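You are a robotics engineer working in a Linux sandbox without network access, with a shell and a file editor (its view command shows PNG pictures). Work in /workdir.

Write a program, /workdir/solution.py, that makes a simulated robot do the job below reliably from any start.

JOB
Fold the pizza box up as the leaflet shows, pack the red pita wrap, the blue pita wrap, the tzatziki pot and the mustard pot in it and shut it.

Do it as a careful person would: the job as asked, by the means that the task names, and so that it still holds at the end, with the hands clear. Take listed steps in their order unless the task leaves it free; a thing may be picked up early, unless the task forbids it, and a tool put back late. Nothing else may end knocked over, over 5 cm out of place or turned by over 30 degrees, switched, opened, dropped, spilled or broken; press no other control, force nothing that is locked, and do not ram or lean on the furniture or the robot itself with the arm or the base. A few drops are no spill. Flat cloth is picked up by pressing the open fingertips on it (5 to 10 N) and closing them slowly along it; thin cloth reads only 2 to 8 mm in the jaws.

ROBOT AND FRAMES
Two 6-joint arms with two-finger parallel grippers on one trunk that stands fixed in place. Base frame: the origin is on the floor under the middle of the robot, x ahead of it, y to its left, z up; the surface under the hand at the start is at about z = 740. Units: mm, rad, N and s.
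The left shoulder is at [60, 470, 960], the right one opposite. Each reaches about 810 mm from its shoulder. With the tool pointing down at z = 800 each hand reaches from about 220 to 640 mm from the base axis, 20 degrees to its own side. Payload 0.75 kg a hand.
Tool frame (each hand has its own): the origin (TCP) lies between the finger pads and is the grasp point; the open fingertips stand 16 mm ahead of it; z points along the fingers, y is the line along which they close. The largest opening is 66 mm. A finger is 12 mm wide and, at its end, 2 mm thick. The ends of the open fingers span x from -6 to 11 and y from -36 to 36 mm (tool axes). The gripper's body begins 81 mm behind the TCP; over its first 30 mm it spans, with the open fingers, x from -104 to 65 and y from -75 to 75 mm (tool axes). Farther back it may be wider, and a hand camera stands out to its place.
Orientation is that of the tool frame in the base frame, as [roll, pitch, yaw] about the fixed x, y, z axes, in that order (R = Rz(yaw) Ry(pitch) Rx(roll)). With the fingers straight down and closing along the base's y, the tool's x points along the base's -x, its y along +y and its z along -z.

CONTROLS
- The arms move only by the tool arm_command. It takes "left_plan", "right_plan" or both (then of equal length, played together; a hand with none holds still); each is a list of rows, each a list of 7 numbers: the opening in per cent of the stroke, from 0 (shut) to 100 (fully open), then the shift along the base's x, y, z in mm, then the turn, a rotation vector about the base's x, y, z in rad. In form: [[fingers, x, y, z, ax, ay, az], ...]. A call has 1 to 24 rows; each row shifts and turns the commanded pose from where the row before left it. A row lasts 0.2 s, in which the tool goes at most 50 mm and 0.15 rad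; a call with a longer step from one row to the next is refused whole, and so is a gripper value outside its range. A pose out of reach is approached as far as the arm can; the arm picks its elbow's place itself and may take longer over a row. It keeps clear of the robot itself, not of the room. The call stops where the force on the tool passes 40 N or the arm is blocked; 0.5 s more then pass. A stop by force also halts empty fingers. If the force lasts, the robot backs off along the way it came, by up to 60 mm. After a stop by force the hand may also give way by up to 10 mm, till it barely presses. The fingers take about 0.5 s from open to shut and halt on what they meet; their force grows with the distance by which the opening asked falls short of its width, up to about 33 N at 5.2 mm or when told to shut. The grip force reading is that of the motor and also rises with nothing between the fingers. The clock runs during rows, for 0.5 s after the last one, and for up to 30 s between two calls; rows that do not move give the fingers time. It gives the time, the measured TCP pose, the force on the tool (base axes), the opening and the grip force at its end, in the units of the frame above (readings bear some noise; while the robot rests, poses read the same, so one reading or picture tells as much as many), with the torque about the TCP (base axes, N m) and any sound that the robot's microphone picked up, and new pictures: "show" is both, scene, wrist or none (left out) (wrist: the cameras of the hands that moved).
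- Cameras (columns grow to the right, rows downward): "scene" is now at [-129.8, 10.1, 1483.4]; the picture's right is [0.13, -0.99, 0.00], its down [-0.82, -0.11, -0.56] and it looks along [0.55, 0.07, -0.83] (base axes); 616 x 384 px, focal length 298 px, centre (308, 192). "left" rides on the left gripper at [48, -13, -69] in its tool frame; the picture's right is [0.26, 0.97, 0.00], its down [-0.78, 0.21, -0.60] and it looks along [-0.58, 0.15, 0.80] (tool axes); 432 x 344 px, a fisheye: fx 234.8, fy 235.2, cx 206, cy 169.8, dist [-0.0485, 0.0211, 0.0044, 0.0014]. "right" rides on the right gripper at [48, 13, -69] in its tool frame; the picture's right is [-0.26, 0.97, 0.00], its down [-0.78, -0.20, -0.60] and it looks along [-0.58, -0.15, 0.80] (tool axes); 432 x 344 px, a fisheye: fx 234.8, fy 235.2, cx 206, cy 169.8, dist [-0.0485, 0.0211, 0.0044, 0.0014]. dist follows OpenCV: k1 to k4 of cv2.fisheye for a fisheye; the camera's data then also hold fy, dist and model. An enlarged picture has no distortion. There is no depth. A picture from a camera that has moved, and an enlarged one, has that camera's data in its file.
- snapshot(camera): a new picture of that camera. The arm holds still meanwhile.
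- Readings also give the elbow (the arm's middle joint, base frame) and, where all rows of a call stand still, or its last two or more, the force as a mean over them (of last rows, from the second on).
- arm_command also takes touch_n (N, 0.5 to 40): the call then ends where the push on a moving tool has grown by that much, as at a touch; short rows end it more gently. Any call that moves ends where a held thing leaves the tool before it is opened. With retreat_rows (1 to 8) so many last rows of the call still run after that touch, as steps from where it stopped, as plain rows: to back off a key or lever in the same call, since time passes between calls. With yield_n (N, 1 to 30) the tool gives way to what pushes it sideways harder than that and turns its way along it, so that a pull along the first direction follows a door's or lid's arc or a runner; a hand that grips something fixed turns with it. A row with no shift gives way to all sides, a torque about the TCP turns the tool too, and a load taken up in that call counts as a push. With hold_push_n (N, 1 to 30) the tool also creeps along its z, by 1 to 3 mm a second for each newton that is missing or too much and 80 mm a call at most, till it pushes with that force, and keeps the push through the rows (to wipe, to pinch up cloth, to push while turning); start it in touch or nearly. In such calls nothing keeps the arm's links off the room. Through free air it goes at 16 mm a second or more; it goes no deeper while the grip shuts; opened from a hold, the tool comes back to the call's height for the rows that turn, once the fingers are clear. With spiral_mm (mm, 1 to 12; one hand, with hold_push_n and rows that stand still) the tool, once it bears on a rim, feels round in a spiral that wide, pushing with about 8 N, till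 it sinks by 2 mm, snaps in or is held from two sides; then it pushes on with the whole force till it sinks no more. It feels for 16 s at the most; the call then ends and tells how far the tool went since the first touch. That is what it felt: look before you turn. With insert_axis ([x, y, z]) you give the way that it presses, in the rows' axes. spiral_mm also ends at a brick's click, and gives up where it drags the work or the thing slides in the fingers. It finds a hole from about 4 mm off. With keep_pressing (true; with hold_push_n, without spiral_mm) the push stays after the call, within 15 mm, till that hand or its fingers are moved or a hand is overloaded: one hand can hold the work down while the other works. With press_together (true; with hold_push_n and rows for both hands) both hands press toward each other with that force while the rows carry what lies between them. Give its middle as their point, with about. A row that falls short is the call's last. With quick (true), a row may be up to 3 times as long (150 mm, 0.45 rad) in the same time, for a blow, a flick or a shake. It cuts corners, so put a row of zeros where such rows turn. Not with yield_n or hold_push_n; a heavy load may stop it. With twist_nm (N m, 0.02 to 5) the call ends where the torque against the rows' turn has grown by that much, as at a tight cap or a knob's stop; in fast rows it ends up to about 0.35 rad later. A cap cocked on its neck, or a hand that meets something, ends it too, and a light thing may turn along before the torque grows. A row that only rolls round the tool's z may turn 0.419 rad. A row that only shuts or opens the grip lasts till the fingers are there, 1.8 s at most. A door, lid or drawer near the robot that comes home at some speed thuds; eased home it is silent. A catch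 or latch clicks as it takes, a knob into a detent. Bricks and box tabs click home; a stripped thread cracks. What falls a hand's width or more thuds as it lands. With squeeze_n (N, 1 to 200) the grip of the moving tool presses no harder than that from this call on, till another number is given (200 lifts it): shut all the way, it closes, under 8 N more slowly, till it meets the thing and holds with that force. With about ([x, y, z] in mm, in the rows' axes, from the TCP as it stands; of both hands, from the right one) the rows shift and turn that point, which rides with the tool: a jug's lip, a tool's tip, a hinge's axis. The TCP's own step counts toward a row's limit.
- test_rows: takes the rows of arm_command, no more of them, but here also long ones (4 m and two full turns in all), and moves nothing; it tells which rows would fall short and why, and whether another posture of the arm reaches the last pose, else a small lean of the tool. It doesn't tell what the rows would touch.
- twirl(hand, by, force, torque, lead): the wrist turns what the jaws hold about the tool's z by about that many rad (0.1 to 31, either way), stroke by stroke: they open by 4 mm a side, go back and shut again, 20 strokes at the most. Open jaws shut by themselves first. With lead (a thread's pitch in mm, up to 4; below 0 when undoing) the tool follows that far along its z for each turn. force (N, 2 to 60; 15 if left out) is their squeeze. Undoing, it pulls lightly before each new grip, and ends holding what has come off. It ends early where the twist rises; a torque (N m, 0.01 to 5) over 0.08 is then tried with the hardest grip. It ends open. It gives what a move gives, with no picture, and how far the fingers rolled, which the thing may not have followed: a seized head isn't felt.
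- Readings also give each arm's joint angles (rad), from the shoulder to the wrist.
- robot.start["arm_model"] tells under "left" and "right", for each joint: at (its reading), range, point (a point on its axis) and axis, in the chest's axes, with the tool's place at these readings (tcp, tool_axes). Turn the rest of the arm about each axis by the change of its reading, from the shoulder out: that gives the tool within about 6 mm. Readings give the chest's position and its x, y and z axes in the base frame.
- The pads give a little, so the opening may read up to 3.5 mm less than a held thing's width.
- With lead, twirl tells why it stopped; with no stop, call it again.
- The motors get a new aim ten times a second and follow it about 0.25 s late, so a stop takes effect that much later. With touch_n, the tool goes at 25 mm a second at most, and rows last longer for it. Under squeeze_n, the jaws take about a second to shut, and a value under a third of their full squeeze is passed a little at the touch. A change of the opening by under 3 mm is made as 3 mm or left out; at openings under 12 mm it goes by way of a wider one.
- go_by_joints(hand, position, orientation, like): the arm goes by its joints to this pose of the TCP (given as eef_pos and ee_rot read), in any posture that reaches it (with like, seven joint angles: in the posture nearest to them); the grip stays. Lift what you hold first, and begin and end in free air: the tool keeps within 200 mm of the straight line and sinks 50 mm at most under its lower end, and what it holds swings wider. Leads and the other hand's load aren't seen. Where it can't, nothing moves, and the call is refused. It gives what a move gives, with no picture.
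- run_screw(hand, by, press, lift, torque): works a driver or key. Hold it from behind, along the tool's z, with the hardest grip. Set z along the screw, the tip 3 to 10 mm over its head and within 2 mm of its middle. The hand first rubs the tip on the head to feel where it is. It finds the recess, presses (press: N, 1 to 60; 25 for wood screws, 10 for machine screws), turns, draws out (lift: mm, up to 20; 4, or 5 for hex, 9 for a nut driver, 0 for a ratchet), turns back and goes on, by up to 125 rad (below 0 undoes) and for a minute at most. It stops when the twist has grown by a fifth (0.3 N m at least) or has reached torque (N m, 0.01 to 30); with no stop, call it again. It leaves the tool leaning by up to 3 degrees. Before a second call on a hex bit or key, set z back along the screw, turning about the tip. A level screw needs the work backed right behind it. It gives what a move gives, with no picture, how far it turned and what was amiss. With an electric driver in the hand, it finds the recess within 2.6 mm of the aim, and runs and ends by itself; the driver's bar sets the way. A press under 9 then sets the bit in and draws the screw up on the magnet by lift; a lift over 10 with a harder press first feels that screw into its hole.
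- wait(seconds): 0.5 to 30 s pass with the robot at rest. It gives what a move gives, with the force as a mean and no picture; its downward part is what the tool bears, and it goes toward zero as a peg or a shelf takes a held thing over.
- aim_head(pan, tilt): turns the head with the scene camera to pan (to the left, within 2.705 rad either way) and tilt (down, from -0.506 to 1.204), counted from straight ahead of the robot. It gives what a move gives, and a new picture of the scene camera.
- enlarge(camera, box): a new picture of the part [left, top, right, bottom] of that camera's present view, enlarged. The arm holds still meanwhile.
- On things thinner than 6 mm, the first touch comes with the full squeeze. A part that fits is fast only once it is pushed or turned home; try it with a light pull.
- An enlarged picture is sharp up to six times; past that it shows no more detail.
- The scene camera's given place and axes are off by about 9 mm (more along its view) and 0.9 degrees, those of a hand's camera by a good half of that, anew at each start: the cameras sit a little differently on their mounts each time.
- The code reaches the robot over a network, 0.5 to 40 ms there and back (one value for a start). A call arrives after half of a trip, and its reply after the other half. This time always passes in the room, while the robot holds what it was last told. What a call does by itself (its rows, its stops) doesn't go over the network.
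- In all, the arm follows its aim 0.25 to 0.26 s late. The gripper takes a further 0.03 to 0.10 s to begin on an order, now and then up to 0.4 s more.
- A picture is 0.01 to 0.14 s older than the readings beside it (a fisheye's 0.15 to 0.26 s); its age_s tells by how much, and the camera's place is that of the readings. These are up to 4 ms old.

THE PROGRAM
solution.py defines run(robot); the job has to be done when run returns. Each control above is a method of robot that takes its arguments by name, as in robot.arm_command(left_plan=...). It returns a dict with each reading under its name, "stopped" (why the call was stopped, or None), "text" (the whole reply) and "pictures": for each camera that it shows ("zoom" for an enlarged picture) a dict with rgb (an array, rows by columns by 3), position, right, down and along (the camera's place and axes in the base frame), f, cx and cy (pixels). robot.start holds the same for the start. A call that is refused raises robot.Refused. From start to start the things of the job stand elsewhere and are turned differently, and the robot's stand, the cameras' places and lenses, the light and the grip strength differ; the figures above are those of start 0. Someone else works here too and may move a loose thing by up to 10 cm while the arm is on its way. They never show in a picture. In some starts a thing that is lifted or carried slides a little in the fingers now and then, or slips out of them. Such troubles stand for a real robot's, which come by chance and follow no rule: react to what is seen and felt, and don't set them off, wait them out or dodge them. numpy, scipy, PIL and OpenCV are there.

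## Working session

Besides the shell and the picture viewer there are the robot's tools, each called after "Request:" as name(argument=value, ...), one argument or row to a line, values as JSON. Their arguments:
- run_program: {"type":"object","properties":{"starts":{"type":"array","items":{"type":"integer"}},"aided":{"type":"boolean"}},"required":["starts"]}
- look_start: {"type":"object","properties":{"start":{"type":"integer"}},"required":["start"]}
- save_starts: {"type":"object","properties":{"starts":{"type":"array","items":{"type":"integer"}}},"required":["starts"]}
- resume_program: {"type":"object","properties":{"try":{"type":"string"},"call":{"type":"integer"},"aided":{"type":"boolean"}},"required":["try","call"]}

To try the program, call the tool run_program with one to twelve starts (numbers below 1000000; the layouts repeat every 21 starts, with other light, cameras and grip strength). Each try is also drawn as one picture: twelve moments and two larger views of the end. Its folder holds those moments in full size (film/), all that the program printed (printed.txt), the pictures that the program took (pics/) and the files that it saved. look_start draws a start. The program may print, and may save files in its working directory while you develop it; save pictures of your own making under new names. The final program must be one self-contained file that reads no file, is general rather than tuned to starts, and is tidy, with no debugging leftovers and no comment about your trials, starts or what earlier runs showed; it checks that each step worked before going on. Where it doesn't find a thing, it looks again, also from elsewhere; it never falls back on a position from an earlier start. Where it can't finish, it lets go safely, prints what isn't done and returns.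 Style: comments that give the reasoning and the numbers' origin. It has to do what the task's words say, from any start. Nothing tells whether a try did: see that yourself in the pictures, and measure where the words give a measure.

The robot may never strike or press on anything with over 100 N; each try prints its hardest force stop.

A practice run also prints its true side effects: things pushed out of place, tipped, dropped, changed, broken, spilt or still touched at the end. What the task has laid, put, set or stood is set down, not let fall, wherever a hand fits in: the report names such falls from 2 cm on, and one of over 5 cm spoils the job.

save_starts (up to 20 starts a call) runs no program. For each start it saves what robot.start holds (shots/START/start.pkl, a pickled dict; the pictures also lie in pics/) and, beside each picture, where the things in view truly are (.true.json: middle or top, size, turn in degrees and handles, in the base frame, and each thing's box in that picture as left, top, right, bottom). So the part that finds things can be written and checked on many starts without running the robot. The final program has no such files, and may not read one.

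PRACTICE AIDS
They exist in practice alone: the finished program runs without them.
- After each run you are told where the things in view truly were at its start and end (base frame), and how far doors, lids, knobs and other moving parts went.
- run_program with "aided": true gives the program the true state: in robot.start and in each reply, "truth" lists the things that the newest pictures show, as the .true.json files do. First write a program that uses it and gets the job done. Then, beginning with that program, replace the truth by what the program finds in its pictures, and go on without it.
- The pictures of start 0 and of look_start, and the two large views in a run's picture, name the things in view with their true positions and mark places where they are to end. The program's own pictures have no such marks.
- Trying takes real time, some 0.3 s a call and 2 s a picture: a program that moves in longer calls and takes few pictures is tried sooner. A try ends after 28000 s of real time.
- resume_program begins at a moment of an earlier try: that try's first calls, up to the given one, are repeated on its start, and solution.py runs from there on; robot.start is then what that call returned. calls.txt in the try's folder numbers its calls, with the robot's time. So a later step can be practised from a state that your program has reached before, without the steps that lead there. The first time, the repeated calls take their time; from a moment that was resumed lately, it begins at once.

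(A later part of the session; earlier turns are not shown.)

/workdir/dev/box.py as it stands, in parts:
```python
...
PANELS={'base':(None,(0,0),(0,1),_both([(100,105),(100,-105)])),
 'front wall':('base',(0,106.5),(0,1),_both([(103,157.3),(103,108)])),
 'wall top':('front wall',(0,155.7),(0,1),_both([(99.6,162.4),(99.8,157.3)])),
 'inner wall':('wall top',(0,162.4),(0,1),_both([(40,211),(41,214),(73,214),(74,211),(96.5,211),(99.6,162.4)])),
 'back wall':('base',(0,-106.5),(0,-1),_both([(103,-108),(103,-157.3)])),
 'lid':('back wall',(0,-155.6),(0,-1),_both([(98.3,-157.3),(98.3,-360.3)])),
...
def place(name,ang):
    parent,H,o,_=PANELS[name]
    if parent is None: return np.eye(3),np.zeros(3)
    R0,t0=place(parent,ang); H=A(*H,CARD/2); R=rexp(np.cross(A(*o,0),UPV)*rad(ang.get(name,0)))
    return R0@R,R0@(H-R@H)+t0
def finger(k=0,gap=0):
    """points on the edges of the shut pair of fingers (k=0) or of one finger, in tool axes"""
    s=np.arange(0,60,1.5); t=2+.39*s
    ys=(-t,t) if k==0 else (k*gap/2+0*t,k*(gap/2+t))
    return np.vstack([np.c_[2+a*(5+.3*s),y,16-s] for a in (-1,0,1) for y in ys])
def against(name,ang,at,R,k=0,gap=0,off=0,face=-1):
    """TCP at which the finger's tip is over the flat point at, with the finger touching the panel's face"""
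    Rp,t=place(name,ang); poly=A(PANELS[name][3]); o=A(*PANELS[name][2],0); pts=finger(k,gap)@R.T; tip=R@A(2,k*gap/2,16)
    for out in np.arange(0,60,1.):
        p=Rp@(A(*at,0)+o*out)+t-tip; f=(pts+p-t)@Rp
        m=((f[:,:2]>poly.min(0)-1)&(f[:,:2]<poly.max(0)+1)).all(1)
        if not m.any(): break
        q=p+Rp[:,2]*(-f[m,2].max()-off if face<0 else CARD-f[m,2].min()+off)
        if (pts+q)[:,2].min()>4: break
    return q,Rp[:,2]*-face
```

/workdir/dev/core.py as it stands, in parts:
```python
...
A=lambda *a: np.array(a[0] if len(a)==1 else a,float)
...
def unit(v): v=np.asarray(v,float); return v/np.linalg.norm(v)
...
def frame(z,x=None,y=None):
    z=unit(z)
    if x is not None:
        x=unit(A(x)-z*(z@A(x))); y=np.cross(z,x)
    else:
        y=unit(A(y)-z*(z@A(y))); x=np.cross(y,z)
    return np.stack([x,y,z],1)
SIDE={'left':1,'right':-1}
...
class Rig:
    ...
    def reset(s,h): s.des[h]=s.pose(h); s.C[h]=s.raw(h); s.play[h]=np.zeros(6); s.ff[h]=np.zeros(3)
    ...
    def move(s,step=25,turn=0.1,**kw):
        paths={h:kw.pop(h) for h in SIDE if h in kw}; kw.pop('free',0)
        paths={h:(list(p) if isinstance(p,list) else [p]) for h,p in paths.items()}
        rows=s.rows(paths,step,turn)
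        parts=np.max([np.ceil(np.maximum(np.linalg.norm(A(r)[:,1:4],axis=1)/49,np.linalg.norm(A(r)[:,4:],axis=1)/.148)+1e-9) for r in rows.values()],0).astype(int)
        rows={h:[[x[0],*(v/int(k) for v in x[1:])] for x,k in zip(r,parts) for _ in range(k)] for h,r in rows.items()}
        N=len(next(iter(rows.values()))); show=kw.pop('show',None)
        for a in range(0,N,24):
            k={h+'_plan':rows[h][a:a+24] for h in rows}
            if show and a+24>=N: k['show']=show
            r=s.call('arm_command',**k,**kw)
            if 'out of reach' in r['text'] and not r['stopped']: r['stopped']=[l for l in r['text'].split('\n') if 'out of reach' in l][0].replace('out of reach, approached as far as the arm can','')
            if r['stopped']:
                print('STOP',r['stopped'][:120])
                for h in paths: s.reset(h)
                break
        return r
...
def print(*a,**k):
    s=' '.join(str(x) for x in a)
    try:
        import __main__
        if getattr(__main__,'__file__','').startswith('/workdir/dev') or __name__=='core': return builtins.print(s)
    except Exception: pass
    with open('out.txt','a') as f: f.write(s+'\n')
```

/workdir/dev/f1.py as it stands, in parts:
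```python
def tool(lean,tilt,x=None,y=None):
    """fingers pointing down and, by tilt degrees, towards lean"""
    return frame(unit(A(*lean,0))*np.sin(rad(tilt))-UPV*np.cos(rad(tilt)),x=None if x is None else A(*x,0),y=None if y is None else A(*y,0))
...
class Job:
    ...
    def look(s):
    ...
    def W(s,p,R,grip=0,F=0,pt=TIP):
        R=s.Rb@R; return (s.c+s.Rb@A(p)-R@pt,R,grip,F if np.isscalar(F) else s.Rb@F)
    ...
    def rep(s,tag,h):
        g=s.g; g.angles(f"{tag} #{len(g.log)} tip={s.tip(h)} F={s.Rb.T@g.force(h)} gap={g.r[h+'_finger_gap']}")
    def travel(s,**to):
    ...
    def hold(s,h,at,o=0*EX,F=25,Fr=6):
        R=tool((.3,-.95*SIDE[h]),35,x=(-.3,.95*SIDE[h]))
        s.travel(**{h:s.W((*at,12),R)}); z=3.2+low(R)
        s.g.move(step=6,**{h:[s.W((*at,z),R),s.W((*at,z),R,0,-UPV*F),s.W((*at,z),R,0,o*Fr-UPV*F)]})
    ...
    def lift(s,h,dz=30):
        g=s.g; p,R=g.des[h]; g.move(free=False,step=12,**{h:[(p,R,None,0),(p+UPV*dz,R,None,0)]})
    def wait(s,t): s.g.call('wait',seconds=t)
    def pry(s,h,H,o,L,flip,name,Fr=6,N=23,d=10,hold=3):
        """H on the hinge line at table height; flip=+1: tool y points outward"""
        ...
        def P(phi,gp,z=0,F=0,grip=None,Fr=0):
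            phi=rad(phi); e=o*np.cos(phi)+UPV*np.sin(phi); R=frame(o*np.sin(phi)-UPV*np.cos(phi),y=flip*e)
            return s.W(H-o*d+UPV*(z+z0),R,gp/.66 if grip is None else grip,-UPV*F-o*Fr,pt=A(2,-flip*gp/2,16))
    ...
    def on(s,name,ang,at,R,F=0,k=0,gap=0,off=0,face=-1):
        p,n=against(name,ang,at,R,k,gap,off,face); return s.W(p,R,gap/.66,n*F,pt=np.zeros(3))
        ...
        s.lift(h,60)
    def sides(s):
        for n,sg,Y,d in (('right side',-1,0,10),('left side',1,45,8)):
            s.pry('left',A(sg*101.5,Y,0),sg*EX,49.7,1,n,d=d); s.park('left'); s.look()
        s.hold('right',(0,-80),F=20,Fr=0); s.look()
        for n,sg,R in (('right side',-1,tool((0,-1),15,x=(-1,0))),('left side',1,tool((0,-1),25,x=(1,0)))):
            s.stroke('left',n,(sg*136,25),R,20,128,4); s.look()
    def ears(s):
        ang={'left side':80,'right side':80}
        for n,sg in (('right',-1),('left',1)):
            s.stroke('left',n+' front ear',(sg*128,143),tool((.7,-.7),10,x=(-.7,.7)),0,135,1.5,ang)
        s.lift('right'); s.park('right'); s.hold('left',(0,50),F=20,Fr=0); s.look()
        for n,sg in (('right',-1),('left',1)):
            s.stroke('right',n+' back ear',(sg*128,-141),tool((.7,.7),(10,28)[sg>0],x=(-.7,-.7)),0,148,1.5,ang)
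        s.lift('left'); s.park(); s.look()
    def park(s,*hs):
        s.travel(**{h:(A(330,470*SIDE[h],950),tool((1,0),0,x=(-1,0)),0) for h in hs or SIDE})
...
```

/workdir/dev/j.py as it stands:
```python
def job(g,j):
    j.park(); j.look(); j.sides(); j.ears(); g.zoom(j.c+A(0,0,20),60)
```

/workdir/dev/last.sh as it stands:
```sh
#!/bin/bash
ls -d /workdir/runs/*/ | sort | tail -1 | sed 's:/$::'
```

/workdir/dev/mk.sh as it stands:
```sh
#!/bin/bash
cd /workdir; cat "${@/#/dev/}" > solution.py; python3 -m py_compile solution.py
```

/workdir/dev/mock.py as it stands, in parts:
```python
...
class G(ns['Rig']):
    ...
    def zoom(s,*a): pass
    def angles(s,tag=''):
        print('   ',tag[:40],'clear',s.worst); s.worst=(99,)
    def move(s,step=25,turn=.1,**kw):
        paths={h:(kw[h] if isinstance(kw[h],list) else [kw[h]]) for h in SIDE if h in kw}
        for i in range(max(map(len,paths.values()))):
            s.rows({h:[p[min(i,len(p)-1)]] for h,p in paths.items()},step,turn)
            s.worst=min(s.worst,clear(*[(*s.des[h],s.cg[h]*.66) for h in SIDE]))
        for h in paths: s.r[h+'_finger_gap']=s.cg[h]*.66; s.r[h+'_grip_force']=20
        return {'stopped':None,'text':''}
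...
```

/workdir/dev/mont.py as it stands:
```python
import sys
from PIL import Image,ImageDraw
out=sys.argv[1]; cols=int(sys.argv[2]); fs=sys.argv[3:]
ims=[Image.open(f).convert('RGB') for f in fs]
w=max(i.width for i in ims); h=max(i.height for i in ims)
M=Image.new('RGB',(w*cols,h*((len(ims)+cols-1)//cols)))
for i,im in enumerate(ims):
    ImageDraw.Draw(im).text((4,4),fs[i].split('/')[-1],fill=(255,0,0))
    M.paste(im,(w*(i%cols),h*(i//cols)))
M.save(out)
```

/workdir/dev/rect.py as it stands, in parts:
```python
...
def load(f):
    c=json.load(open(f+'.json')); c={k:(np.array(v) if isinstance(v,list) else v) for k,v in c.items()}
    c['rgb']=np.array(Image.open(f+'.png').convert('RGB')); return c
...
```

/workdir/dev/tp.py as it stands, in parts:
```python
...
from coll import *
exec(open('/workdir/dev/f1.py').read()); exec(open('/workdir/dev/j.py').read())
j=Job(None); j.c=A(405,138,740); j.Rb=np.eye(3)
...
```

Request:
resume_program(
  try="035_start4",
  call=15,
  aided=true,
)

```text
start 4: the program ran to its end; ended at 301 s after 111 calls; force stops 1, the hardest at 40 N; side effects: none; picture: runs/041_start4/film.png
truly, at the start (base frame, mm): pizza box middle [421.0, 130.0, 741.0], turned 180.0 degrees; red pita wrap middle [511.0, 491.0, 757.0], turned 43.0 degrees; pizza box inside top [421.0, 128.0, 743.0], turned 180.0 degrees; blue pita wrap middle [507.0, -371.0, 757.0], turned -161.0 degrees; tzatziki pot middle [343.0, 400.0, 756.0], turned -138.0 degrees; mustard pot middle [379.0, -352.0, 756.0], turned -132.0 degrees; pizza box right back ear middle [294.0, 0.0, 741.0], turned to 0.0 degrees (shut 90.0, open 0.0); pizza box back wall middle [420.0, -2.0, 741.0], turned to -0.0 degrees (shut 90.0, open 0.0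); pizza box right lid wing middle [303.0, -130.0, 741.0], turned to 0.0 degrees (shut 90.0, open 0.0); pizza box lid middle [419.0, -128.0, 741.0], turned to 0.0 degrees (shut 90.0, open 0.0); pizza box right side middle [295.0, 130.0, 741.0], turned to 0.0 degrees (shut 90.0, open 0.0); pizza box left back ear middle [546.0, -2.0, 741.0], turned to 0.0 degrees (shut 90.0, open 0.0); pizza box left lid wing middle [536.0, -132.0, 741.0], turned to 0.0 degrees (shut 90.0, open 0.0); pizza box right front ear middle [296.0, 263.0, 741.0], turned to -0.0 degrees (shut 90.0, open 0.0); pizza box lid flap middle [418.0, -249.0, 741.0], turned to 0.0 degrees (shut 90.0, open 0.0); pizza box front wall middle [422.0, 261.0, 741.0], turned to -0.0 degrees (shut 90.0, open 0.0)
truly, at the end (base frame, mm): pizza box middle [440.0, 98.0, 741.0], turned 169.0 degrees; red pita wrap middle [511.0, 491.0, 757.0], turned 43.0 degrees; pizza box inside top [440.0, 96.0, 743.0], turned 169.0 degrees; blue pita wrap middle [507.0, -371.0, 757.0], turned -161.0 degrees; tzatziki pot middle [343.0, 400.0, 756.0], turned -138.0 degrees; mustard pot middle [379.0, -352.0, 756.0], turned -132.0 degrees; pizza box lid flap middle [366.0, -274.0, 742.0], turned to 0.1 degrees (shut 90.0, open 0.0); pizza box right front ear middle [359.0, 249.0, 765.0], turned to 1.3 degrees (shut 90.0, open 0.0); light bulb middle [200.0, 720.0, 1060.0], turned 90.0 degrees; pizza box inner wall middle [477.0, 281.0, 742.0], turned to -0.0 degrees (shut 90.0, open 0.0); pizza box wall top middle [472.0, 254.0, 742.0], turned to -0.0 degrees (shut 90.0, open 0.0); pizza box front wall middle [466.0, 226.0, 742.0], turned to 0.1 degrees (shut 90.0, open 0.0); light bulb middle [120.0, 720.0, 1060.0], turned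 90.0 degrees; pizza box lid middle [390.0, -155.0, 741.0], turned to 0.0 degrees (shut 90.0, open 0.0); pizza box right side middle [332.0, 119.0, 765.0], turned to 69.5 degrees (shut 90.0, open 0.0); pizza box right lid wing middle [275.0, -135.0, 742.0], turned to 0.1 degrees (shut 90.0, open 0.0)
truly, parts that move: pizza box right back ear turns from 90 (shut) to 0 (open) degrees: 0 at the start, 0 to 142.2 on the way, 81.6 at the end; pizza box back wall turns from 90 (shut) to 0 (open) degrees: -0 at the start, -0 to 0.2 on the way, -0 at the end; pizza box right lid wing turns from 90 (shut) to 0 (open) degrees: 0 at the start, 0 to 0.1 on the way, 0.1 at the end; pizza box lid turns from 90 (shut) to 0 (open) degrees: 0 at the start, -0.2 to 0 on the way, 0 at the end; pizza box right side turns from 90 (shut) to 0 (open) degrees: 0 at the start, 0 to 122.7 on the way, 69.5 at the end; pizza box left back ear turns from 90 (shut) to 0 (open) degrees: 0 at the start, 0 to 0.1 on the way, 0.1 at the end; pizza box left lid wing turns from 90 (shut) to 0 (open) degrees: 0 at the start, 0 to 0.5 on the way, 0.4 at the end; pizza box right front ear turns from 90 (shut) to 0 (open) degrees: -0 at the start, -0 to 1.5 on the way, 1.3 at the end
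```

```bash
cd /workdir; cat $(dev/last.sh)/out.txt; ls $(dev/last.sh)/pics | grep zoom.png | tail -2; cp $(dev/last.sh)/pics/$(ls $(dev/last.sh)/pics | grep zoom.png | tail -1) v/a.png
```

```text
right side: zo=0.0 zi=2.4 | seat d=8 g=59.8 -0.2/0.1 [22: 31 g=57.8 d=8 F=25] rest 12 | seat d=8 g=57.9 -0.3/-0.2 [38: 63 g=51.5 d=8 F=27] rest 33 32.8 [408.0, 137.0, 741.0]
left side: zo=-1.0 zi=1.8 | seat d=7 g=54.2 -0.1/-0.2 [22: 27 g=52.5 d=10 F=21] rest 10 | seat d=6 g=55.2 -0.0/-0.1 [38: 48 g=45.0 d=9 F=20] rest 22 22.0 [400.0, 140.0, 741.0]
fold #51 tip=[-88.2  24.7  31.8] F=[-8.2  2.8  3.7] gap=0.0 | Lside=22 Rside=120 | box ([403.0, 137.0, 741.0], 179.0, 0)
held #53 tip=[-86.2  23.8  32.1] F=[-5.8  2.4  3.7] gap=0.0 | Lside=22 Rside=123 | box ([403.0, 137.0, 741.0], 179.0, 0)
back #54 tip=[-132.3   24.2   25.9] F=[-0.  -0.4  2.7] gap=0.0 | Lside=22 Rside=71 | box ([403.0, 137.0, 741.0], 179.0, 0)
STOP stopped in row 4 (left hand): the force on the tool passed its limit at 40 N (the readings are from after the stop); the
fold #61 tip=[85.5 22.5 40.5] F=[ 6.8 -3.7 -3. ] gap=0.0 | Lside=22 Rside=71 | box ([403.0, 137.0, 741.0], 179.0, 0)
held #63 tip=[84.4 22.  41.6] F=[ 4.  -1.5 -1.9] gap=0.0 | Lside=22 Rside=71 | box ([403.0, 137.0, 741.0], 179.0, 0)
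back #64 tip=[140.7  24.3  39. ] F=[-7.8  3.6  0.6] gap=0.0 | Lside=22 Rside=71 | box ([403.0, 137.0, 741.0], 179.0, 0)
fold #71 tip=[-72.1  83.1  32.4] F=[-3.7  4.3  1.4] gap=0.0 | Lside=22 RFear=2 Rside=71 | box ([440.0, 98.0, 741.0], 169.0, 0)
held #73 tip=[-71.4  82.1  32.6] F=[-3.   3.2  0.8] gap=0.0 | Lside=22 RFear=1 Rside=71 | box ([440.0, 97.0, 742.0], 169.0, 0)
back #74 tip=[-77.  134.7  31. ] F=[ 3.3 -2.2 -3.2] gap=0.0 | Lside=22 RFear=1 Rside=71 | box ([441.0, 97.0, 741.0], 169.0, 0)
   travel [0.4 2.2 1. ] [ 0.6  2.1 -2. ]
fold #79 tip=[74.6 76.3 35.1] F=[-5.   2.3  1. ] gap=0.0 | Lside=22 RFear=1 Rside=71 | box ([441.0, 97.0, 741.0], 169.0, 0)
held #81 tip=[75.1 75.6 34.7] F=[-1.7  1.4  1. ] gap=0.0 | Lside=22 RFear=1 Rside=71 | box ([441.0, 97.0, 741.0], 169.0, 0)
back #82 tip=[ 76.1 132.2  32.8] F=[-5.   1.9  1.3] gap=0.0 | Lside=22 RFear=1 Rside=71 | box ([441.0, 97.0, 741.0], 169.0, 0)
   travel [-0.8  1.6  0.6] [-1.4 -0.5 -2. ]
fold #94 tip=[-77.1 -78.1  33.9] F=[-2.6 -9.1  1.4] gap=0.0 | RBear=142 RFear=1 Rside=75 | box ([440.0, 98.0, 741.0], 169.0, 0)
held #96 tip=[-77.9 -77.7  34.2] F=[-2.4 -7.4  1.1] gap=0.0 | Lside=22 RBear=140 RFear=1 Rside=71 | box ([440.0, 98.0, 741.0], 169.0, 0)
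back #97 tip=[ -70.1 -126.2   34. ] F=[ 2.4  7.1 -2. ] gap=0.0 | RBear=82 RFear=1 Rside=70 | box ([440.0, 98.0, 741.0], 169.0, 0)
   travel [ 2.  -1.3  2.2] [-0.6 -3.8 -4.2]
fold #102 tip=[ 81.8 -70.2  36. ] F=[-4.6 -8.8  1. ] gap=0.0 | Lside=22 RBear=82 RFear=1 Rside=70 | box ([440.0, 98.0, 741.0], 169.0, 0)
held #104 tip=[ 83.  -69.9  35.7] F=[-2.5 -4.6  1. ] gap=0.0 | Lside=22 RBear=82 RFear=1 Rside=70 | box ([440.0, 98.0, 741.0], 169.0, 0)
back #105 tip=[  72.2 -117.7   36.8] F=[ 3.7  7.5 -3.4] gap=0.0 | Lside=22 RBear=82 RFear=1 Rside=70 | box ([440.0, 98.0, 741.0], 169.0, 0)
158_zoom.png
159_zoom.png
```

View /workdir/v/a.png

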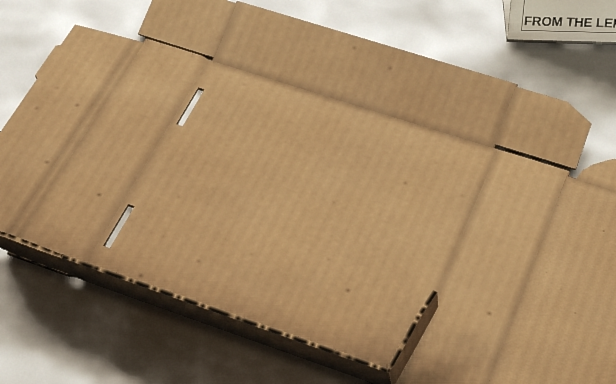

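```bash
cd /workdir; python3 - <<'E'
import pickle
log=pickle.load(open('runs/041_start4/log.pkl','rb'))
for i in range(57,63):
    e=log[i]; r=e['last']; print(i,e['name'],r['right_eef_pos'],r['right_wrist_force'],r['left_wrist_force'])
    if e['r'].get('stopped'): print(e['r']['text'][:900])
E
```

```text
57 arm_command [394.7, 46.4, 758.8] [4.2, 3.4, 17.6] [-5.8, 4.9, 9.3]
58 arm_command [394.2, 46.7, 759.0] [-2.7, -3.1, 4.2] [4.0, -2.0, -0.1]
time_s: 155.7
left_eef_pos: [593.7, 160.4, 756.8]
left_ee_rot: [2.677, -0.033, -0.035]
left_wrist_force: [4.0, -2.0, -0.1]
left_wrist_torque: [-0.05, 0.1, 0.02]
left_finger_gap: 0.0
left_grip_force: 0.1
left_joint angles: [0.393, 1.101, 0.0, 0.838, 0.489, 1.054, -3.004]
left_elbow: [332.0, 357.0, 1042.9]
right_eef_pos: [394.2, 46.7, 759.0]
right_ee_rot: [3.136, 0.59, -1.866]
right_wrist_force: [-2.7, -3.1, 4.2]
right_wrist_torque: [0.05, -0.08, -0.07]
right_finger_gap: 0.0
right_grip_force: 25.8
right_joint angles: [0.934, 0.883, 0.0, 1.33, 0.497, 0.414, -0.75]
right_elbow: [219.9, -253.2, 1104.1]
left joints allow a turn about the tool's z of: [0.0, -5.934]
chest position: [-0.0, -0.1, 960.0]
chest axes: [[1.0, -0.0001, 0.0001], [0.0001, 1.0, 0.0], [-0.0001, 0.0, 1.0]]
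head pan, tilt: [0.199, 0.949]
stops so far: 1, the hardest at 40 N
stopped in row 4 (left hand): the force on the tool
59 arm_command [394.3, 46.6, 759.3] [-0.7, 0.0, -0.3] [7.3, -4.3, -2.8]
60 arm_command [394.4, 46.5, 759.3] [-1.2, -0.4, -0.5] [6.7, -3.8, -3.0]
61 wait [394.5, 46.4, 759.3] [-0.2, 0.3, 0.2] [4.0, -1.6, -1.9]
62 snapshot [394.5, 46.4, 759.3] [-0.2, 0.3, 0.2] [4.0, -1.6, -1.9]
```

```bash
cd /workdir; python3 - <<'E'
s=open('/workdir/dev/box.py').read()
s=s[:s.index("def against(")]+'''def against(name,ang,at,R,k=0,gap=0,off=0,face=-1,sink=0):
    """TCP at which the finger touches the panel's face with its tip over the flat point at; with sink, at is on the free edge and the tip that far below it"""
    Rp,t=place(name,ang); poly=A(PANELS[name][3]); pts=finger(k,gap)@R.T; n=Rp[:,2]*-face
    p=Rp@A(*at,CARD*(face>0))+t-R@A(2,k*gap/2,16)
    if sink:
        sink=min(sink,(p+pts)[:,2].min()-3); p=p+R[:,2]*sink/-R[2,2]; q=Rp@A(*at,0)+t; o=unit(n*A(1,1,0))
        p=p-o*((pts+p-q)[np.abs((pts+p-q)[:,2])<2]@o).max()
    f=(pts+p-t)@Rp; m=((f[:,:2]>poly.min(0)-.1)&(f[:,:2]<poly.max(0)+.1)).all(1)
    if m.any():
        d=(f[m,2].max() if face<0 else CARD-f[m,2].min()); p=p-n*(max(d,0) if sink else d)
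    return p-n*off,n
'''
open('/workdir/dev/box.py','w').write(s)
s=open('/workdir/dev/f1.py').read()
old=s[s.index("    def on("):s.index("    def sides(")]
new='''    def on(s,name,ang,at,R,F=0,k=0,gap=0,E=0,**kw):
        p,n=against(name,ang,at,R,k,gap,**kw); e=place(name,ang)[0]@A(*PANELS[name][2],0); return s.W(p,R,gap/.66,n*F-e*E,pt=np.zeros(3))
    def stroke(s,h,name,at,R,a,b,F,ang={},hold=7,back=None,sink=0):
        g=s.g; P=lambda th,F=0,E=0:s.on(name,{**ang,name:th},at,R,F,E=E,sink=sink)
        p,n=against(name,{**ang,name:a},at,R,sink=sink); p0=s.W(p-unit(n*A(1,1,0))*14,R,pt=np.zeros(3))
        s.travel(**{h:p0})
        g.move(step=6,show='wrist',**{h:[P(t,F*np.interp(t,(a,a+20,b),(.3,.7,1)),np.interp(t,(50,70),(F,0)) if sink else 0) for t in [*range(a,b,6),b]]}); s.rep('fold',h)
        s.wait(hold)
        g.move(step=8,show='wrist',**{h:[P(t) for t in range(b,back or int(b*.45),-12)]}); s.rep('back',h)
        s.lift(h,60)
'''
s=s.replace(old,new)
s=s.replace("('left side',1,tool((0,-1),25,x=(1,0)))","('left side',1,tool((-.3,-1),26,x=(-1,0)))").replace("(sg*136,25),R,20,128,4)","(sg*151.2,25),R,22,130,4,sink=15)")
open('/workdir/dev/f1.py','w').write(s)
s=open('/workdir/dev/core.py').read()
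s=s.replace("for h in paths: s.reset(h)","for h in (SIDE if 'force on the tool' in r['stopped'] else paths): s.reset(h)")
open('/workdir/dev/core.py','w').write(s)
E
dev/mk.sh core.py box.py f1.py j.py; python3 dev/mock.py | sed 's/np.float64//; s/np.str_//g' | head -4; grep -n "enlarge" runs/041_start4/calls.txt | head
```

```text
    fold #0 tip=[-85.8  21.   29.2] F=[ 3.1  clear ((44.0), ('bar'), ('d405'))
    back #0 tip=[-130.9   21.    32.8] F=[0. clear ((44.0), ('bar'), ('d405'))
    fold #0 tip=[84.8 18.  30.2] F=[-3.1  0. clear ((10.2), ('finger-1'), ('d405'))
    back #0 tip=[128.6  18.   32.8] F=[0. 0. clear ((57.5), ('bar'), ('d405'))
8:8 9.1 s enlarge
19:19 27.8 s enlarge
39:39 72.3 s enlarge
58:58 114.5 s enlarge
62:62 122.4 s enlarge
71:71 145.7 s enlarge
81:81 176.1 s enlarge
105:105 242.4 s enlarge
125:125 301.1 s enlarge
126:126 301.1 s enlarge
```

```bash
cd /workdir; sed -i "s/    def sides(s):/    def sides(s,pry=1):/; s/for n,sg,Y,d in (('right side',-1,0,10),('left side',1,45,8)):/for n,sg,Y,d in (('right side',-1,0,10),('left side',1,45,8))*pry:/" dev/f1.py; sed -i 's/j.sides()/j.sides(0)/' dev/j.py; dev/mk.sh core.py box.py f1.py j.py
```

```text
(no output)
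```

Request:
resume_program(
  try="041_start4",
  call=57,
  aided=true,
)

```text
start 4: the program ran to its end; ended at 292 s after 62 calls; force stops 0; side effects: none; picture: runs/042_start4/film.png
truly, at the start (base frame, mm): pizza box middle [421.0, 130.0, 741.0], turned 180.0 degrees; red pita wrap middle [511.0, 491.0, 757.0], turned 43.0 degrees; pizza box inside top [421.0, 128.0, 743.0], turned 180.0 degrees; blue pita wrap middle [507.0, -371.0, 757.0], turned -161.0 degrees; tzatziki pot middle [343.0, 400.0, 756.0], turned -138.0 degrees; mustard pot middle [379.0, -352.0, 756.0], turned -132.0 degrees; pizza box right back ear middle [294.0, 0.0, 741.0], turned to 0.0 degrees (shut 90.0, open 0.0); pizza box back wall middle [420.0, -2.0, 741.0], turned to -0.0 degrees (shut 90.0, open 0.0); pizza box right lid wing middle [303.0, -130.0, 741.0], turned to 0.0 degrees (shut 90.0, open 0.0); pizza box lid middle [419.0, -128.0, 741.0], turned to 0.0 degrees (shut 90.0, open 0.0); pizza box right side middle [295.0, 130.0, 741.0], turned to 0.0 degrees (shut 90.0, open 0.0); pizza box left back ear middle [546.0, -2.0, 741.0], turned to 0.0 degrees (shut 90.0, open 0.0); pizza box left lid wing middle [536.0, -132.0, 741.0], turned to 0.0 degrees (shut 90.0, open 0.0); pizza box right front ear middle [296.0, 263.0, 741.0], turned to -0.0 degrees (shut 90.0, open 0.0); pizza box lid flap middle [418.0, -249.0, 741.0], turned to 0.0 degrees (shut 90.0, open 0.0); pizza box front wall middle [422.0, 261.0, 741.0], turned to -0.0 degrees (shut 90.0, open 0.0)
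truly, at the end (base frame, mm): pizza box middle [397.0, 140.0, 742.0], turned -179.0 degrees; red pita wrap middle [511.0, 491.0, 757.0], turned 43.0 degrees; pizza box inside top [397.0, 138.0, 743.0], turned -179.0 degrees; blue pita wrap middle [507.0, -371.0, 757.0], turned -161.0 degrees; tzatziki pot middle [343.0, 400.0, 756.0], turned -138.0 degrees; mustard pot middle [379.0, -352.0, 756.0], turned -132.0 degrees; pizza box inner wall middle [394.0, 326.0, 742.0], turned to -0.0 degrees (shut 90.0, open 0.0); pizza box wall top middle [395.0, 299.0, 742.0], turned to -0.0 degrees (shut 90.0, open 0.0); pizza box right front ear middle [311.0, 248.0, 775.0], turned to 76.9 degrees (shut 90.0, open 0.0); pizza box front wall middle [395.0, 271.0, 742.0], turned to 0.1 degrees (shut 90.0, open 0.0); light bulb middle [200.0, 720.0, 1060.0], turned 90.0 degrees; pizza box left front ear middle [480.0, 250.0, 775.0], turned to 78.7 degrees (shut 90.0, open 0.0); pizza box lid flap middle [403.0, -239.0, 742.0], turned to 0.1 degrees (shut 90.0, open 0.0); light bulb middle [120.0, 720.0, 1060.0], turned 90.0 degrees; pizza box right side middle [287.0, 138.0, 764.0], turned to 68.6 degrees (shut 90.0, open 0.0); pizza box right lid wing middle [285.0, -123.0, 742.0], turned to 0.1 degrees (shut 90.0, open 0.0)
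truly, parts that move: pizza box right back ear turns from 90 (shut) to 0 (open) degrees: 0 at the start, 0 to 143.3 on the way, 82.5 at the end; pizza box back wall turns from 90 (shut) to 0 (open) degrees: -0 at the start, -0 to 0.2 on the way, -0 at the end; pizza box right lid wing turns from 90 (shut) to 0 (open) degrees: 0 at the start, 0 to 0.1 on the way, 0.1 at the end; pizza box lid turns from 90 (shut) to 0 (open) degrees: 0 at the start, -0.2 to 0 on the way, 0 at the end; pizza box right side turns from 90 (shut) to 0 (open) degrees: 0 at the start, 0 to 126.5 on the way, 68.6 at the end; pizza box left back ear turns from 90 (shut) to 0 (open) degrees: 0 at the start, 0 to 137.2 on the way, 80.6 at the end; pizza box left lid wing turns from 90 (shut) to 0 (open) degrees: 0 at the start, 0 to 0.5 on the way, 0.4 at the end; pizza box right front ear turns from 90 (shut) to 0 (open) degrees: -0 at the start, -0 to 133.3 on the way, 76.9 at the end
```

```bash
cd /workdir; cat > dev/res.sh <<'E'
#!/bin/bash
# prints the last run's log and puts its last n zooms in v/a.png
cd /workdir; d=$(dev/last.sh); echo $d; cat $d/out.txt; n=${1:-1}
python3 dev/mont.py v/a.png $(( n>1 ? 2 : 1 )) $(ls $d/pics/*zoom.png | tail -$n); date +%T
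E
chmod +x dev/res.sh; dev/res.sh
```

```text
/workdir/runs/042_start4
STOP left hand : row 3 (row 3: the arm would meet the robot's body; short by 4.0 mm and 0.0 rad)
fold #11 tip=[-89.8  18.3  29.7] F=[-9.1  3.2  3.3] gap=0.0 | Lside=22 Rside=124 | box ([401.0, 139.0, 741.0], 180.0, 0)
back #13 tip=[-130.3   19.4   33.3] F=[ 3.7 -3.9 -2.3] gap=0.0 | Lside=22 Rside=74 | box ([401.0, 138.0, 741.0], 180.0, 0)
   travel [-1.5 -1.  -0.5] [ 2.5 -0.9  2.3]
fold #18 tip=[87.6 20.9 30.8] F=[11.7 -2.5  1.3] gap=0.0 | Lside=120 Rside=74 | box ([398.0, 139.0, 741.0], -179.0, 0)
back #20 tip=[126.7  19.1  31.5] F=[-7.4  2.4  0.8] gap=0.0 | Lside=71 Rside=74 | box ([398.0, 139.0, 741.0], -179.0, 0)
fold #26 tip=[-71.9  82.9  33.5] F=[-3.3  5.1  3. ] gap=0.0 | Lside=71 RFear=133 Rside=86 | box ([398.0, 139.0, 741.0], -179.0, 0)
back #28 tip=[-77.3 132.3  31.7] F=[ 2.7 -3.1 -2.1] gap=0.0 | Lside=71 RFear=77 Rside=74 | box ([398.0, 139.0, 741.0], -179.0, 0)
fold #33 tip=[74.  77.6 33.3] F=[-4.9  3.4  0.5] gap=0.0 | LFear=132 Lside=67 RFear=77 Rside=74 | box ([398.0, 138.0, 741.0], -179.0, 0)
back #35 tip=[ 75.5 131.7  31.5] F=[-5.4  1.1  1.8] gap=0.0 | LFear=79 Lside=67 RFear=77 Rside=74 | box ([398.0, 138.0, 741.0], -179.0, 0)
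fold #47 tip=[-78.8 -78.9  31.4] F=[-4.3 -9.   1.4] gap=0.0 | LFear=79 Lside=67 RBear=143 RFear=77 Rside=71 | box ([398.0, 139.0, 741.0], -179.0, 0)
back #49 tip=[ -73.2 -125.7   31.7] F=[ 3.6  7.2 -2.5] gap=0.0 | LFear=79 Lside=67 RBear=83 RFear=77 Rside=69 | box ([397.0, 140.0, 741.0], -179.0, 0)
   travel [ 0.6 -1.3  0.4] [-0.9 -2.8 -4.8]
fold #54 tip=[ 81.7 -72.6  35.8] F=[-7.9 -9.4  0.8] gap=0.0 | LBear=136 LFear=79 Lside=67 RBear=82 RFear=77 Rside=69 | box ([397.0, 140.0, 741.0], -179.0, 0)
back #56 tip=[  73.3 -118.5   37.7] F=[ 6.1  8.4 -3.3] gap=0.0 | LBear=81 LFear=79 Lside=67 RBear=82 RFear=77 Rside=69 | box ([397.0, 140.0, 741.0], -179.0, 0)
00:23:09
```

View /workdir/v/a.png

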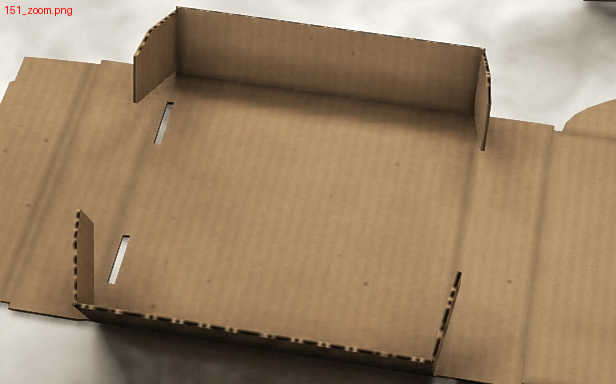

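```bash
cd /workdir; python3 - <<'E'
s=open('/workdir/dev/f1.py').read()
s=s.replace("R,22,130,4,sink=15)","R,22,152,4,sink=15)").replace("x=(-.7,.7)),0,135,","x=(-.7,.7)),-25,135,").replace("x=(-.7,-.7)),0,148,","x=(-.7,-.7)),-25,152,").replace("ang={'left side':80,'right side':80}","ang={'left side':85,'right side':85}")
s=s.replace("    def park(",'''    def front(s):
        g=s.g; h='left'
        s.pry(h,A(0,155.7,0),EY,55.3,1,'wall top',d=4); s.park(h); s.look()
        def G(f,t,gap,lower=0):
            Rp,p=place('inner wall',{'front wall':f,'wall top':t*.4,'inner wall':t*.6}); R=frame(-Rp[:,1],y=-Rp[:,2])
            return s.W(Rp@A(0,196,CARD/2)+p,R,gap/.66,pt=A(2,lower*(gap/2-CARD/2),16))
        R=frame((0,-1,-1),y=(0,1,-1)); L=lambda Y,z:s.W((0,Y,z),R,26/.66,pt=A(2,13,16))
        s.travel(**{h:L(222,4)}); g.move(step=4,show='wrist',**{h:[L(199,3.5)]}); s.rep('under',h)
        g.move(step=4,show='wrist',**{h:[L(199,10),L(196,18),G(0,45,26,1)]}); s.rep('up',h)
        g.move(step=4,show='wrist',**{h:[G(0,45,gp,1) for gp in (20,14,8)]+[G(0,45,0)]*3}); s.rep('grip',h)
        g.move(step=6,turn=.06,show='wrist',**{h:[G(f,np.interp(f,(0,60,94),(45,20,10)),0) for f in range(4,95,6)]}); s.rep('raised',h)
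        s.wait(7)
        g.move(step=6,turn=.06,show='wrist',**{h:[G(f,10,0) for f in range(88,55,-6)]+[G(58,10,20)]*3}); s.rep('back',h)
        p,R=g.des[h]; g.move(step=10,show='wrist',**{h:(p-R[:,2]*40,R,None)}); s.rep('off',h); s.lift(h,40)
    def roll(s):
        g=s.g; h='left'; s.hold('right',(0,-70),F=22,Fr=0); s.look()
        def P(f,t,gap=None,F=0,off=0,tilt=0):
            ang={'front wall':f,'wall top':t/2,'inner wall':t/2}; R=tool((0,-1),tilt,y=(0,1))
            if gap is None: gap=110-(against('inner wall',ang,(0,198),R,-1,0)[0]+R@TIP)[1]
            return s.on('inner wall',ang,(0,198),R,F,-1,gap,off=off)
        s.travel(**{h:P(53,10,50,0,12,20)})
        g.move(step=5,show='wrist',**{h:[P(53+37*k,10+25*k,50,3*k,0,20) for k in np.linspace(0,1,9)]}); s.rep('wall',h)
        g.move(step=5,show='wrist',**{h:[P(90,t,50,6,0,np.interp(t,(35,90),(20,0))) for t in range(42,106,7)]}); s.rep('flat',h)
        g.move(step=5,show='wrist',**{h:[P(90,t,None,(6,3)[t>130]) for t in (112,120,128,136,143,150)]}); s.rep('down',h)
        e=P(90,180); e=(*e[:2],0,0)
        r=g.move(step=5,show='wrist',**{h:[P(90,t,None) for t in (157,164,171)]+[e]*4}); s.rep('pinch',h); print([l for l in r['text'].split('\\n') if 'sound' in l or 'click' in l])
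        s.wait(2); g.move(show='wrist',**{h:[(*e[:2],40,0)]*3}); s.rep('open',h); s.lift(h,60); s.lift('right'); s.park(); s.look()
    def park(''')
open('/workdir/dev/f1.py','w').write(s)
E
cat > dev/j.py <<'E'
def job(g,j):
    j.park(); j.look(); j.sides(0); j.ears(); g.zoom(j.c+A(0,0,20),60); j.front(); g.zoom(j.c+A(0,0,20),60); j.roll(); g.zoom(j.c+A(0,0,20),60); g.angles()
E
dev/mk.sh core.py box.py f1.py j.py; sed -i "s/print('   ',tag\[:40\],'clear',s.worst)/print('   ',tag[:40],'clear',*s.worst)/" dev/mock.py; python3 dev/mock.py | tail -14
```

```text
    fold #0 tip=[-74.4  21.   21. ] F=[ 1.9  clear 35.1 bar d405
    back #0 tip=[-122.6   21.    35.3] F=[0. clear 35.1 bar d405
    fold #0 tip=[72.5 18.  21.8] F=[-1.9  0. clear 13.9 finger-1 d405
    back #0 tip=[120.3  18.   35.3] F=[0. 0. clear 54.9 bar d405
    fold #0 tip=[-68.   83.1  31.1] F=[-1.1  clear 40.9 d405 d405
    back #0 tip=[-74.2 132.3  30.6] F=[0. 0. clear 40.9 d405 d405
    fold #0 tip=[70.5 80.6 30.9] F=[ 1.1 -1. clear 70.5 bar d405
    back #0 tip=[ 74.8 133.6  30.5] F=[0. 0. clear 70.5 bar d405
    fold #0 tip=[-73.1 -77.   30.7] F=[-1.3  clear 11.0 d405 d405
    back #0 tip=[ -69.1 -123.1   31. ] F=[0. clear 11.0 d405 d405Traceback (most recent call last):
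  File "/workdir/dev/mock.py", line 26, in <module>
    ns['job'](g,j); g.angles('end')
    ~~~~~~~~~^^^^^
  File "<string>", line 335, in job
  File "<string>", line 299, in ears
  File "<string>", line 282, in stroke
  File "<string>", line 222, in travel
TypeError: unsupported operand type(s) for -: 'float' and 'NoneType'
```

```bash
cd /workdir; sed -i 's/(10,28)\[sg>0\]/(14,36)[sg>0]/; s/s.hold(.left.,(0,50),F=20/s.hold("left",(0,65),F=20/' dev/f1.py; dev/mk.sh core.py box.py f1.py j.py; python3 dev/mock.py | tail -17
```

```text
    fold #0 tip=[-74.4  21.   21. ] F=[ 1.9  clear 35.1 bar d405
    back #0 tip=[-122.6   21.    35.3] F=[0. clear 35.1 bar d405
    fold #0 tip=[72.5 18.  21.8] F=[-1.9  0. clear 13.9 finger-1 d405
    back #0 tip=[120.3  18.   35.3] F=[0. 0. clear 54.9 bar d405
    fold #0 tip=[-68.   83.1  31.1] F=[-1.1  clear 40.9 d405 d405
    back #0 tip=[-74.2 132.3  30.6] F=[0. 0. clear 40.9 d405 d405
    fold #0 tip=[70.5 80.6 30.9] F=[ 1.1 -1. clear 70.5 bar d405
    back #0 tip=[ 74.8 133.6  30.5] F=[0. 0. clear 70.5 bar d405
    fold #0 tip=[-72.7 -77.2  30.7] F=[-1.3  clear 30.7 d405 d405
    back #0 tip=[ -68.9 -121.9   31.1] F=[0. clear 30.7 d405 d405Traceback (most recent call last):
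  File "/workdir/dev/mock.py", line 26, in <module>
    ns['job'](g,j); g.angles('end')
    ~~~~~~~~~^^^^^
  File "<string>", line 335, in job
  File "<string>", line 299, in ears
  File "<string>", line 282, in stroke
  File "<string>", line 225, in travel
  File "/workdir/dev/mock.py", line 19, in move
    s.rows({h:[p[min(i,len(p)-1)]] for h,p in paths.items()},step,turn)
    ~~~~~~^^^^^^^^^^^^^^^^^^^^^^^^^^^^^^^^^^^^^^^^^^^^^^^^^^^^^^^^^^^^^
  File "<string>", line 105, in rows
ValueError: right unreachable [576.2  21.7 780.6] [43.3 70.1 32.1  1.5 41.8 -2.4]
```

```bash
cd /workdir; sed -i 's/x=(-.7,-.7)),-25,152,/x=(-.7,-.7)),-8,152,/; s/(14,36)\[sg>0\]/(14,38)[sg>0]/; s/tool((0,-1),15,x=(-1,0))/tool((-.4,-1),15,x=(-1,0))/' dev/f1.py; dev/mk.sh core.py box.py f1.py j.py; python3 dev/mock.py | tail -14
```

```text
    under #0 tip=[  0.  189.8  12.7] F=[0. 0 clear 99
    up #0 tip=[  0.  177.8  35.5] F=[0. 0. 0 clear 99
    grip #0 tip=[  0.  185.8  27.4] F=[0. 0. clear 99
    raised #0 tip=[ 0.  94.  89.9] F=[0. 0.  clear 99
    back #0 tip=[  0.  148.3  80.4] F=[0. 0. clear 99
    off #0 tip=[  0.  163.3 117.5] F=[0. 0.  clear 99
    wall #0 tip=[  0.  109.8  79.4] F=[ 0.   clear 99
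    flat #0 tip=[ 0.  91.4 47.2] F=[ 0.   1. clear 47.5 bar d405
    down #0 tip=[ 0.  95.4 22.5] F=[ 0.   2. clear 45.1 bar d405
    pinch #0 tip=[  0.  104.1  15.2] F=[0. 0 clear 58.2 bar d405
[]
    open #0 tip=[  0.  104.1  15.2] F=[0. 0. clear 66.3 bar d405
     clear 60.6 bar d405
    end clear 99
```

Request:
resume_program(
  try="041_start4",
  call=57,
  aided=true,
)

```text
start 4: the program crashed; ended at 144 s after 15 calls; force stops 1, the hardest at 41 N; side effects: pita box is still touched; picture: runs/043_start4/film.png
truly, at the start (base frame, mm): pizza box middle [421.0, 130.0, 741.0], turned 180.0 degrees; red pita wrap middle [511.0, 491.0, 757.0], turned 43.0 degrees; pizza box inside top [421.0, 128.0, 743.0], turned 180.0 degrees; blue pita wrap middle [507.0, -371.0, 757.0], turned -161.0 degrees; tzatziki pot middle [343.0, 400.0, 756.0], turned -138.0 degrees; mustard pot middle [379.0, -352.0, 756.0], turned -132.0 degrees; pizza box right back ear middle [294.0, 0.0, 741.0], turned to 0.0 degrees (shut 90.0, open 0.0); pizza box back wall middle [420.0, -2.0, 741.0], turned to -0.0 degrees (shut 90.0, open 0.0); pizza box right lid wing middle [303.0, -130.0, 741.0], turned to 0.0 degrees (shut 90.0, open 0.0); pizza box lid middle [419.0, -128.0, 741.0], turned to 0.0 degrees (shut 90.0, open 0.0); pizza box right side middle [295.0, 130.0, 741.0], turned to 0.0 degrees (shut 90.0, open 0.0); pizza box left back ear middle [546.0, -2.0, 741.0], turned to 0.0 degrees (shut 90.0, open 0.0); pizza box left lid wing middle [536.0, -132.0, 741.0], turned to 0.0 degrees (shut 90.0, open 0.0); pizza box right front ear middle [296.0, 263.0, 741.0], turned to -0.0 degrees (shut 90.0, open 0.0); pizza box lid flap middle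 [418.0, -249.0, 741.0], turned to 0.0 degrees (shut 90.0, open 0.0); pizza box front wall middle [422.0, 261.0, 741.0], turned to -0.0 degrees (shut 90.0, open 0.0)
truly, at the end (base frame, mm): pizza box middle [446.0, 115.0, 741.0], turned 169.0 degrees; red pita wrap middle [511.0, 491.0, 757.0], turned 43.0 degrees; pizza box inside top [446.0, 114.0, 743.0], turned 169.0 degrees; blue pita wrap middle [507.0, -371.0, 757.0], turned -161.0 degrees; tzatziki pot middle [343.0, 400.0, 756.0], turned -138.0 degrees; mustard pot middle [379.0, -352.0, 756.0], turned -132.0 degrees; pizza box back wall middle [421.0, -14.0, 741.0], turned to 0.0 degrees (shut 90.0, open 0.0); pizza box right side middle [326.0, 138.0, 755.0], turned to 33.3 degrees (shut 90.0, open 0.0); pizza box right back ear middle [301.0, 10.0, 755.0], turned to 0.0 degrees (shut 90.0, open 0.0); pizza box right front ear middle [351.0, 268.0, 755.0], turned to -0.0 degrees (shut 90.0, open 0.0); pizza box left back ear middle [543.0, -37.0, 751.0], turned to 0.0 degrees (shut 90.0, open 0.0); pizza box left side middle [568.0, 92.0, 751.0], turned to 22.0 degrees (shut 90.0, open 0.0); pizza box lid middle [397.0, -137.0, 742.0], turned to -0.0 degrees (shut 90.0, open 0.0); pizza box front wall middle [471.0, 244.0, 742.0], turned to 0.1 degrees (shut 90.0, open 0.0); pizza box right lid wing middle [282.0, -119.0, 742.0], turned to 0.1 degrees (shut 90.0, open 0.0); pizza box left lid wing middle [511.0, -163.0, 742.0], turned to 0.5 degrees (shut 90.0, open 0.0)
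truly, parts that move: pizza box right back ear turns from 90 (shut) to 0 (open) degrees: 0 at the start, 0 to 0 on the way, 0 at the end; pizza box back wall turns from 90 (shut) to 0 (open) degrees: -0 at the start, -0 to 0.1 on the way, 0 at the end; pizza box right lid wing turns from 90 (shut) to 0 (open) degrees: 0 at the start, 0 to 0.1 on the way, 0.1 at the end; pizza box lid turns from 90 (shut) to 0 (open) degrees: 0 at the start, -0.1 to 0 on the way, -0 at the end; pizza box right side turns from 90 (shut) to 0 (open) degrees: 0 at the start, 0 to 40.6 on the way, 33.3 at the end; pizza box left back ear turns from 90 (shut) to 0 (open) degrees: 0 at the start, 0 to 0 on the way, 0 at the end; pizza box left lid wing turns from 90 (shut) to 0 (open) degrees: 0 at the start, 0 to 0.5 on the way, 0.5 at the end; pizza box right front ear turns from 90 (shut) to 0 (open) degrees: -0 at the start, -0 to -0 on the way, -0 at the end
Traceback (most recent call last):
  File "solution.py", line 332, in run
    try: job(g,j)
         ~~~^^^^^
  File "solution.py", line 335, in job
    j.park(); j.look(); j.sides(0); j.ears(); g.zoom(j.c+A(0,0,20),60); j.front(); g.zoom(j.c+A(0,0,20),60); j.roll(); g.zoom(j.c+A(0,0,20),60); g.angles()
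                        ~~~~~~~^^^
  File "solution.py", line 292, in sides
    s.stroke('left',n,(sg*151.2,25),R,22,152,4,sink=15); s.look()
    ~~~~~~~~^^^^^^^^^^^^^^^^^^^^^^^^^^^^^^^^^^^^^^^^^^^
  File "solution.py", line 282, in stroke
    s.travel(**{h:p0})
    ~~~~~~~~^^^^^^^^^^
  File "solution.py", line 222, in travel
    qa,qb=ik(h,a,R0),ik(h,b,R); n=int(max(np.abs(qa-qb).max()/.12,np.linalg.norm(a-b)/35))+1
                                                 ~~^~~
TypeError: unsupported operand type(s) for -: 'float' and 'NoneType'
```

```bash
cd /workdir; dev/res.sh 6
```

```text
/workdir/runs/043_start4
STOP left hand : row 14 (row 14: the arm would meet the robot's body; short by 10.0 mm and 0.0 rad)
STOP left hand : row 1 (row 1: the arm would meet the robot's body; short by 4.0 mm and 0.017 rad)
STOP left hand : row 1 (row 1: the arm would meet the robot's body; short by 8.0 mm and 0.017 rad)
fold #11 tip=[-189.9   21.8    5.4] F=[-0.3 -1.   2.6] gap=0.0 | Lside=22 Rside=33 | box ([400.0, 139.0, 741.0], -180.0, 0)
STOP stopped in row 17 (left hand): the force on the tool passed its limit at 41 N (the readings are from after the stop); th
back #13 tip=[-98.6  25.8  21.2] F=[ 0.5 -0.7  0.6] gap=0.0 | Lside=22 Rside=41 | box ([446.0, 115.0, 741.0], 169.0, 0)
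00:25:42
```

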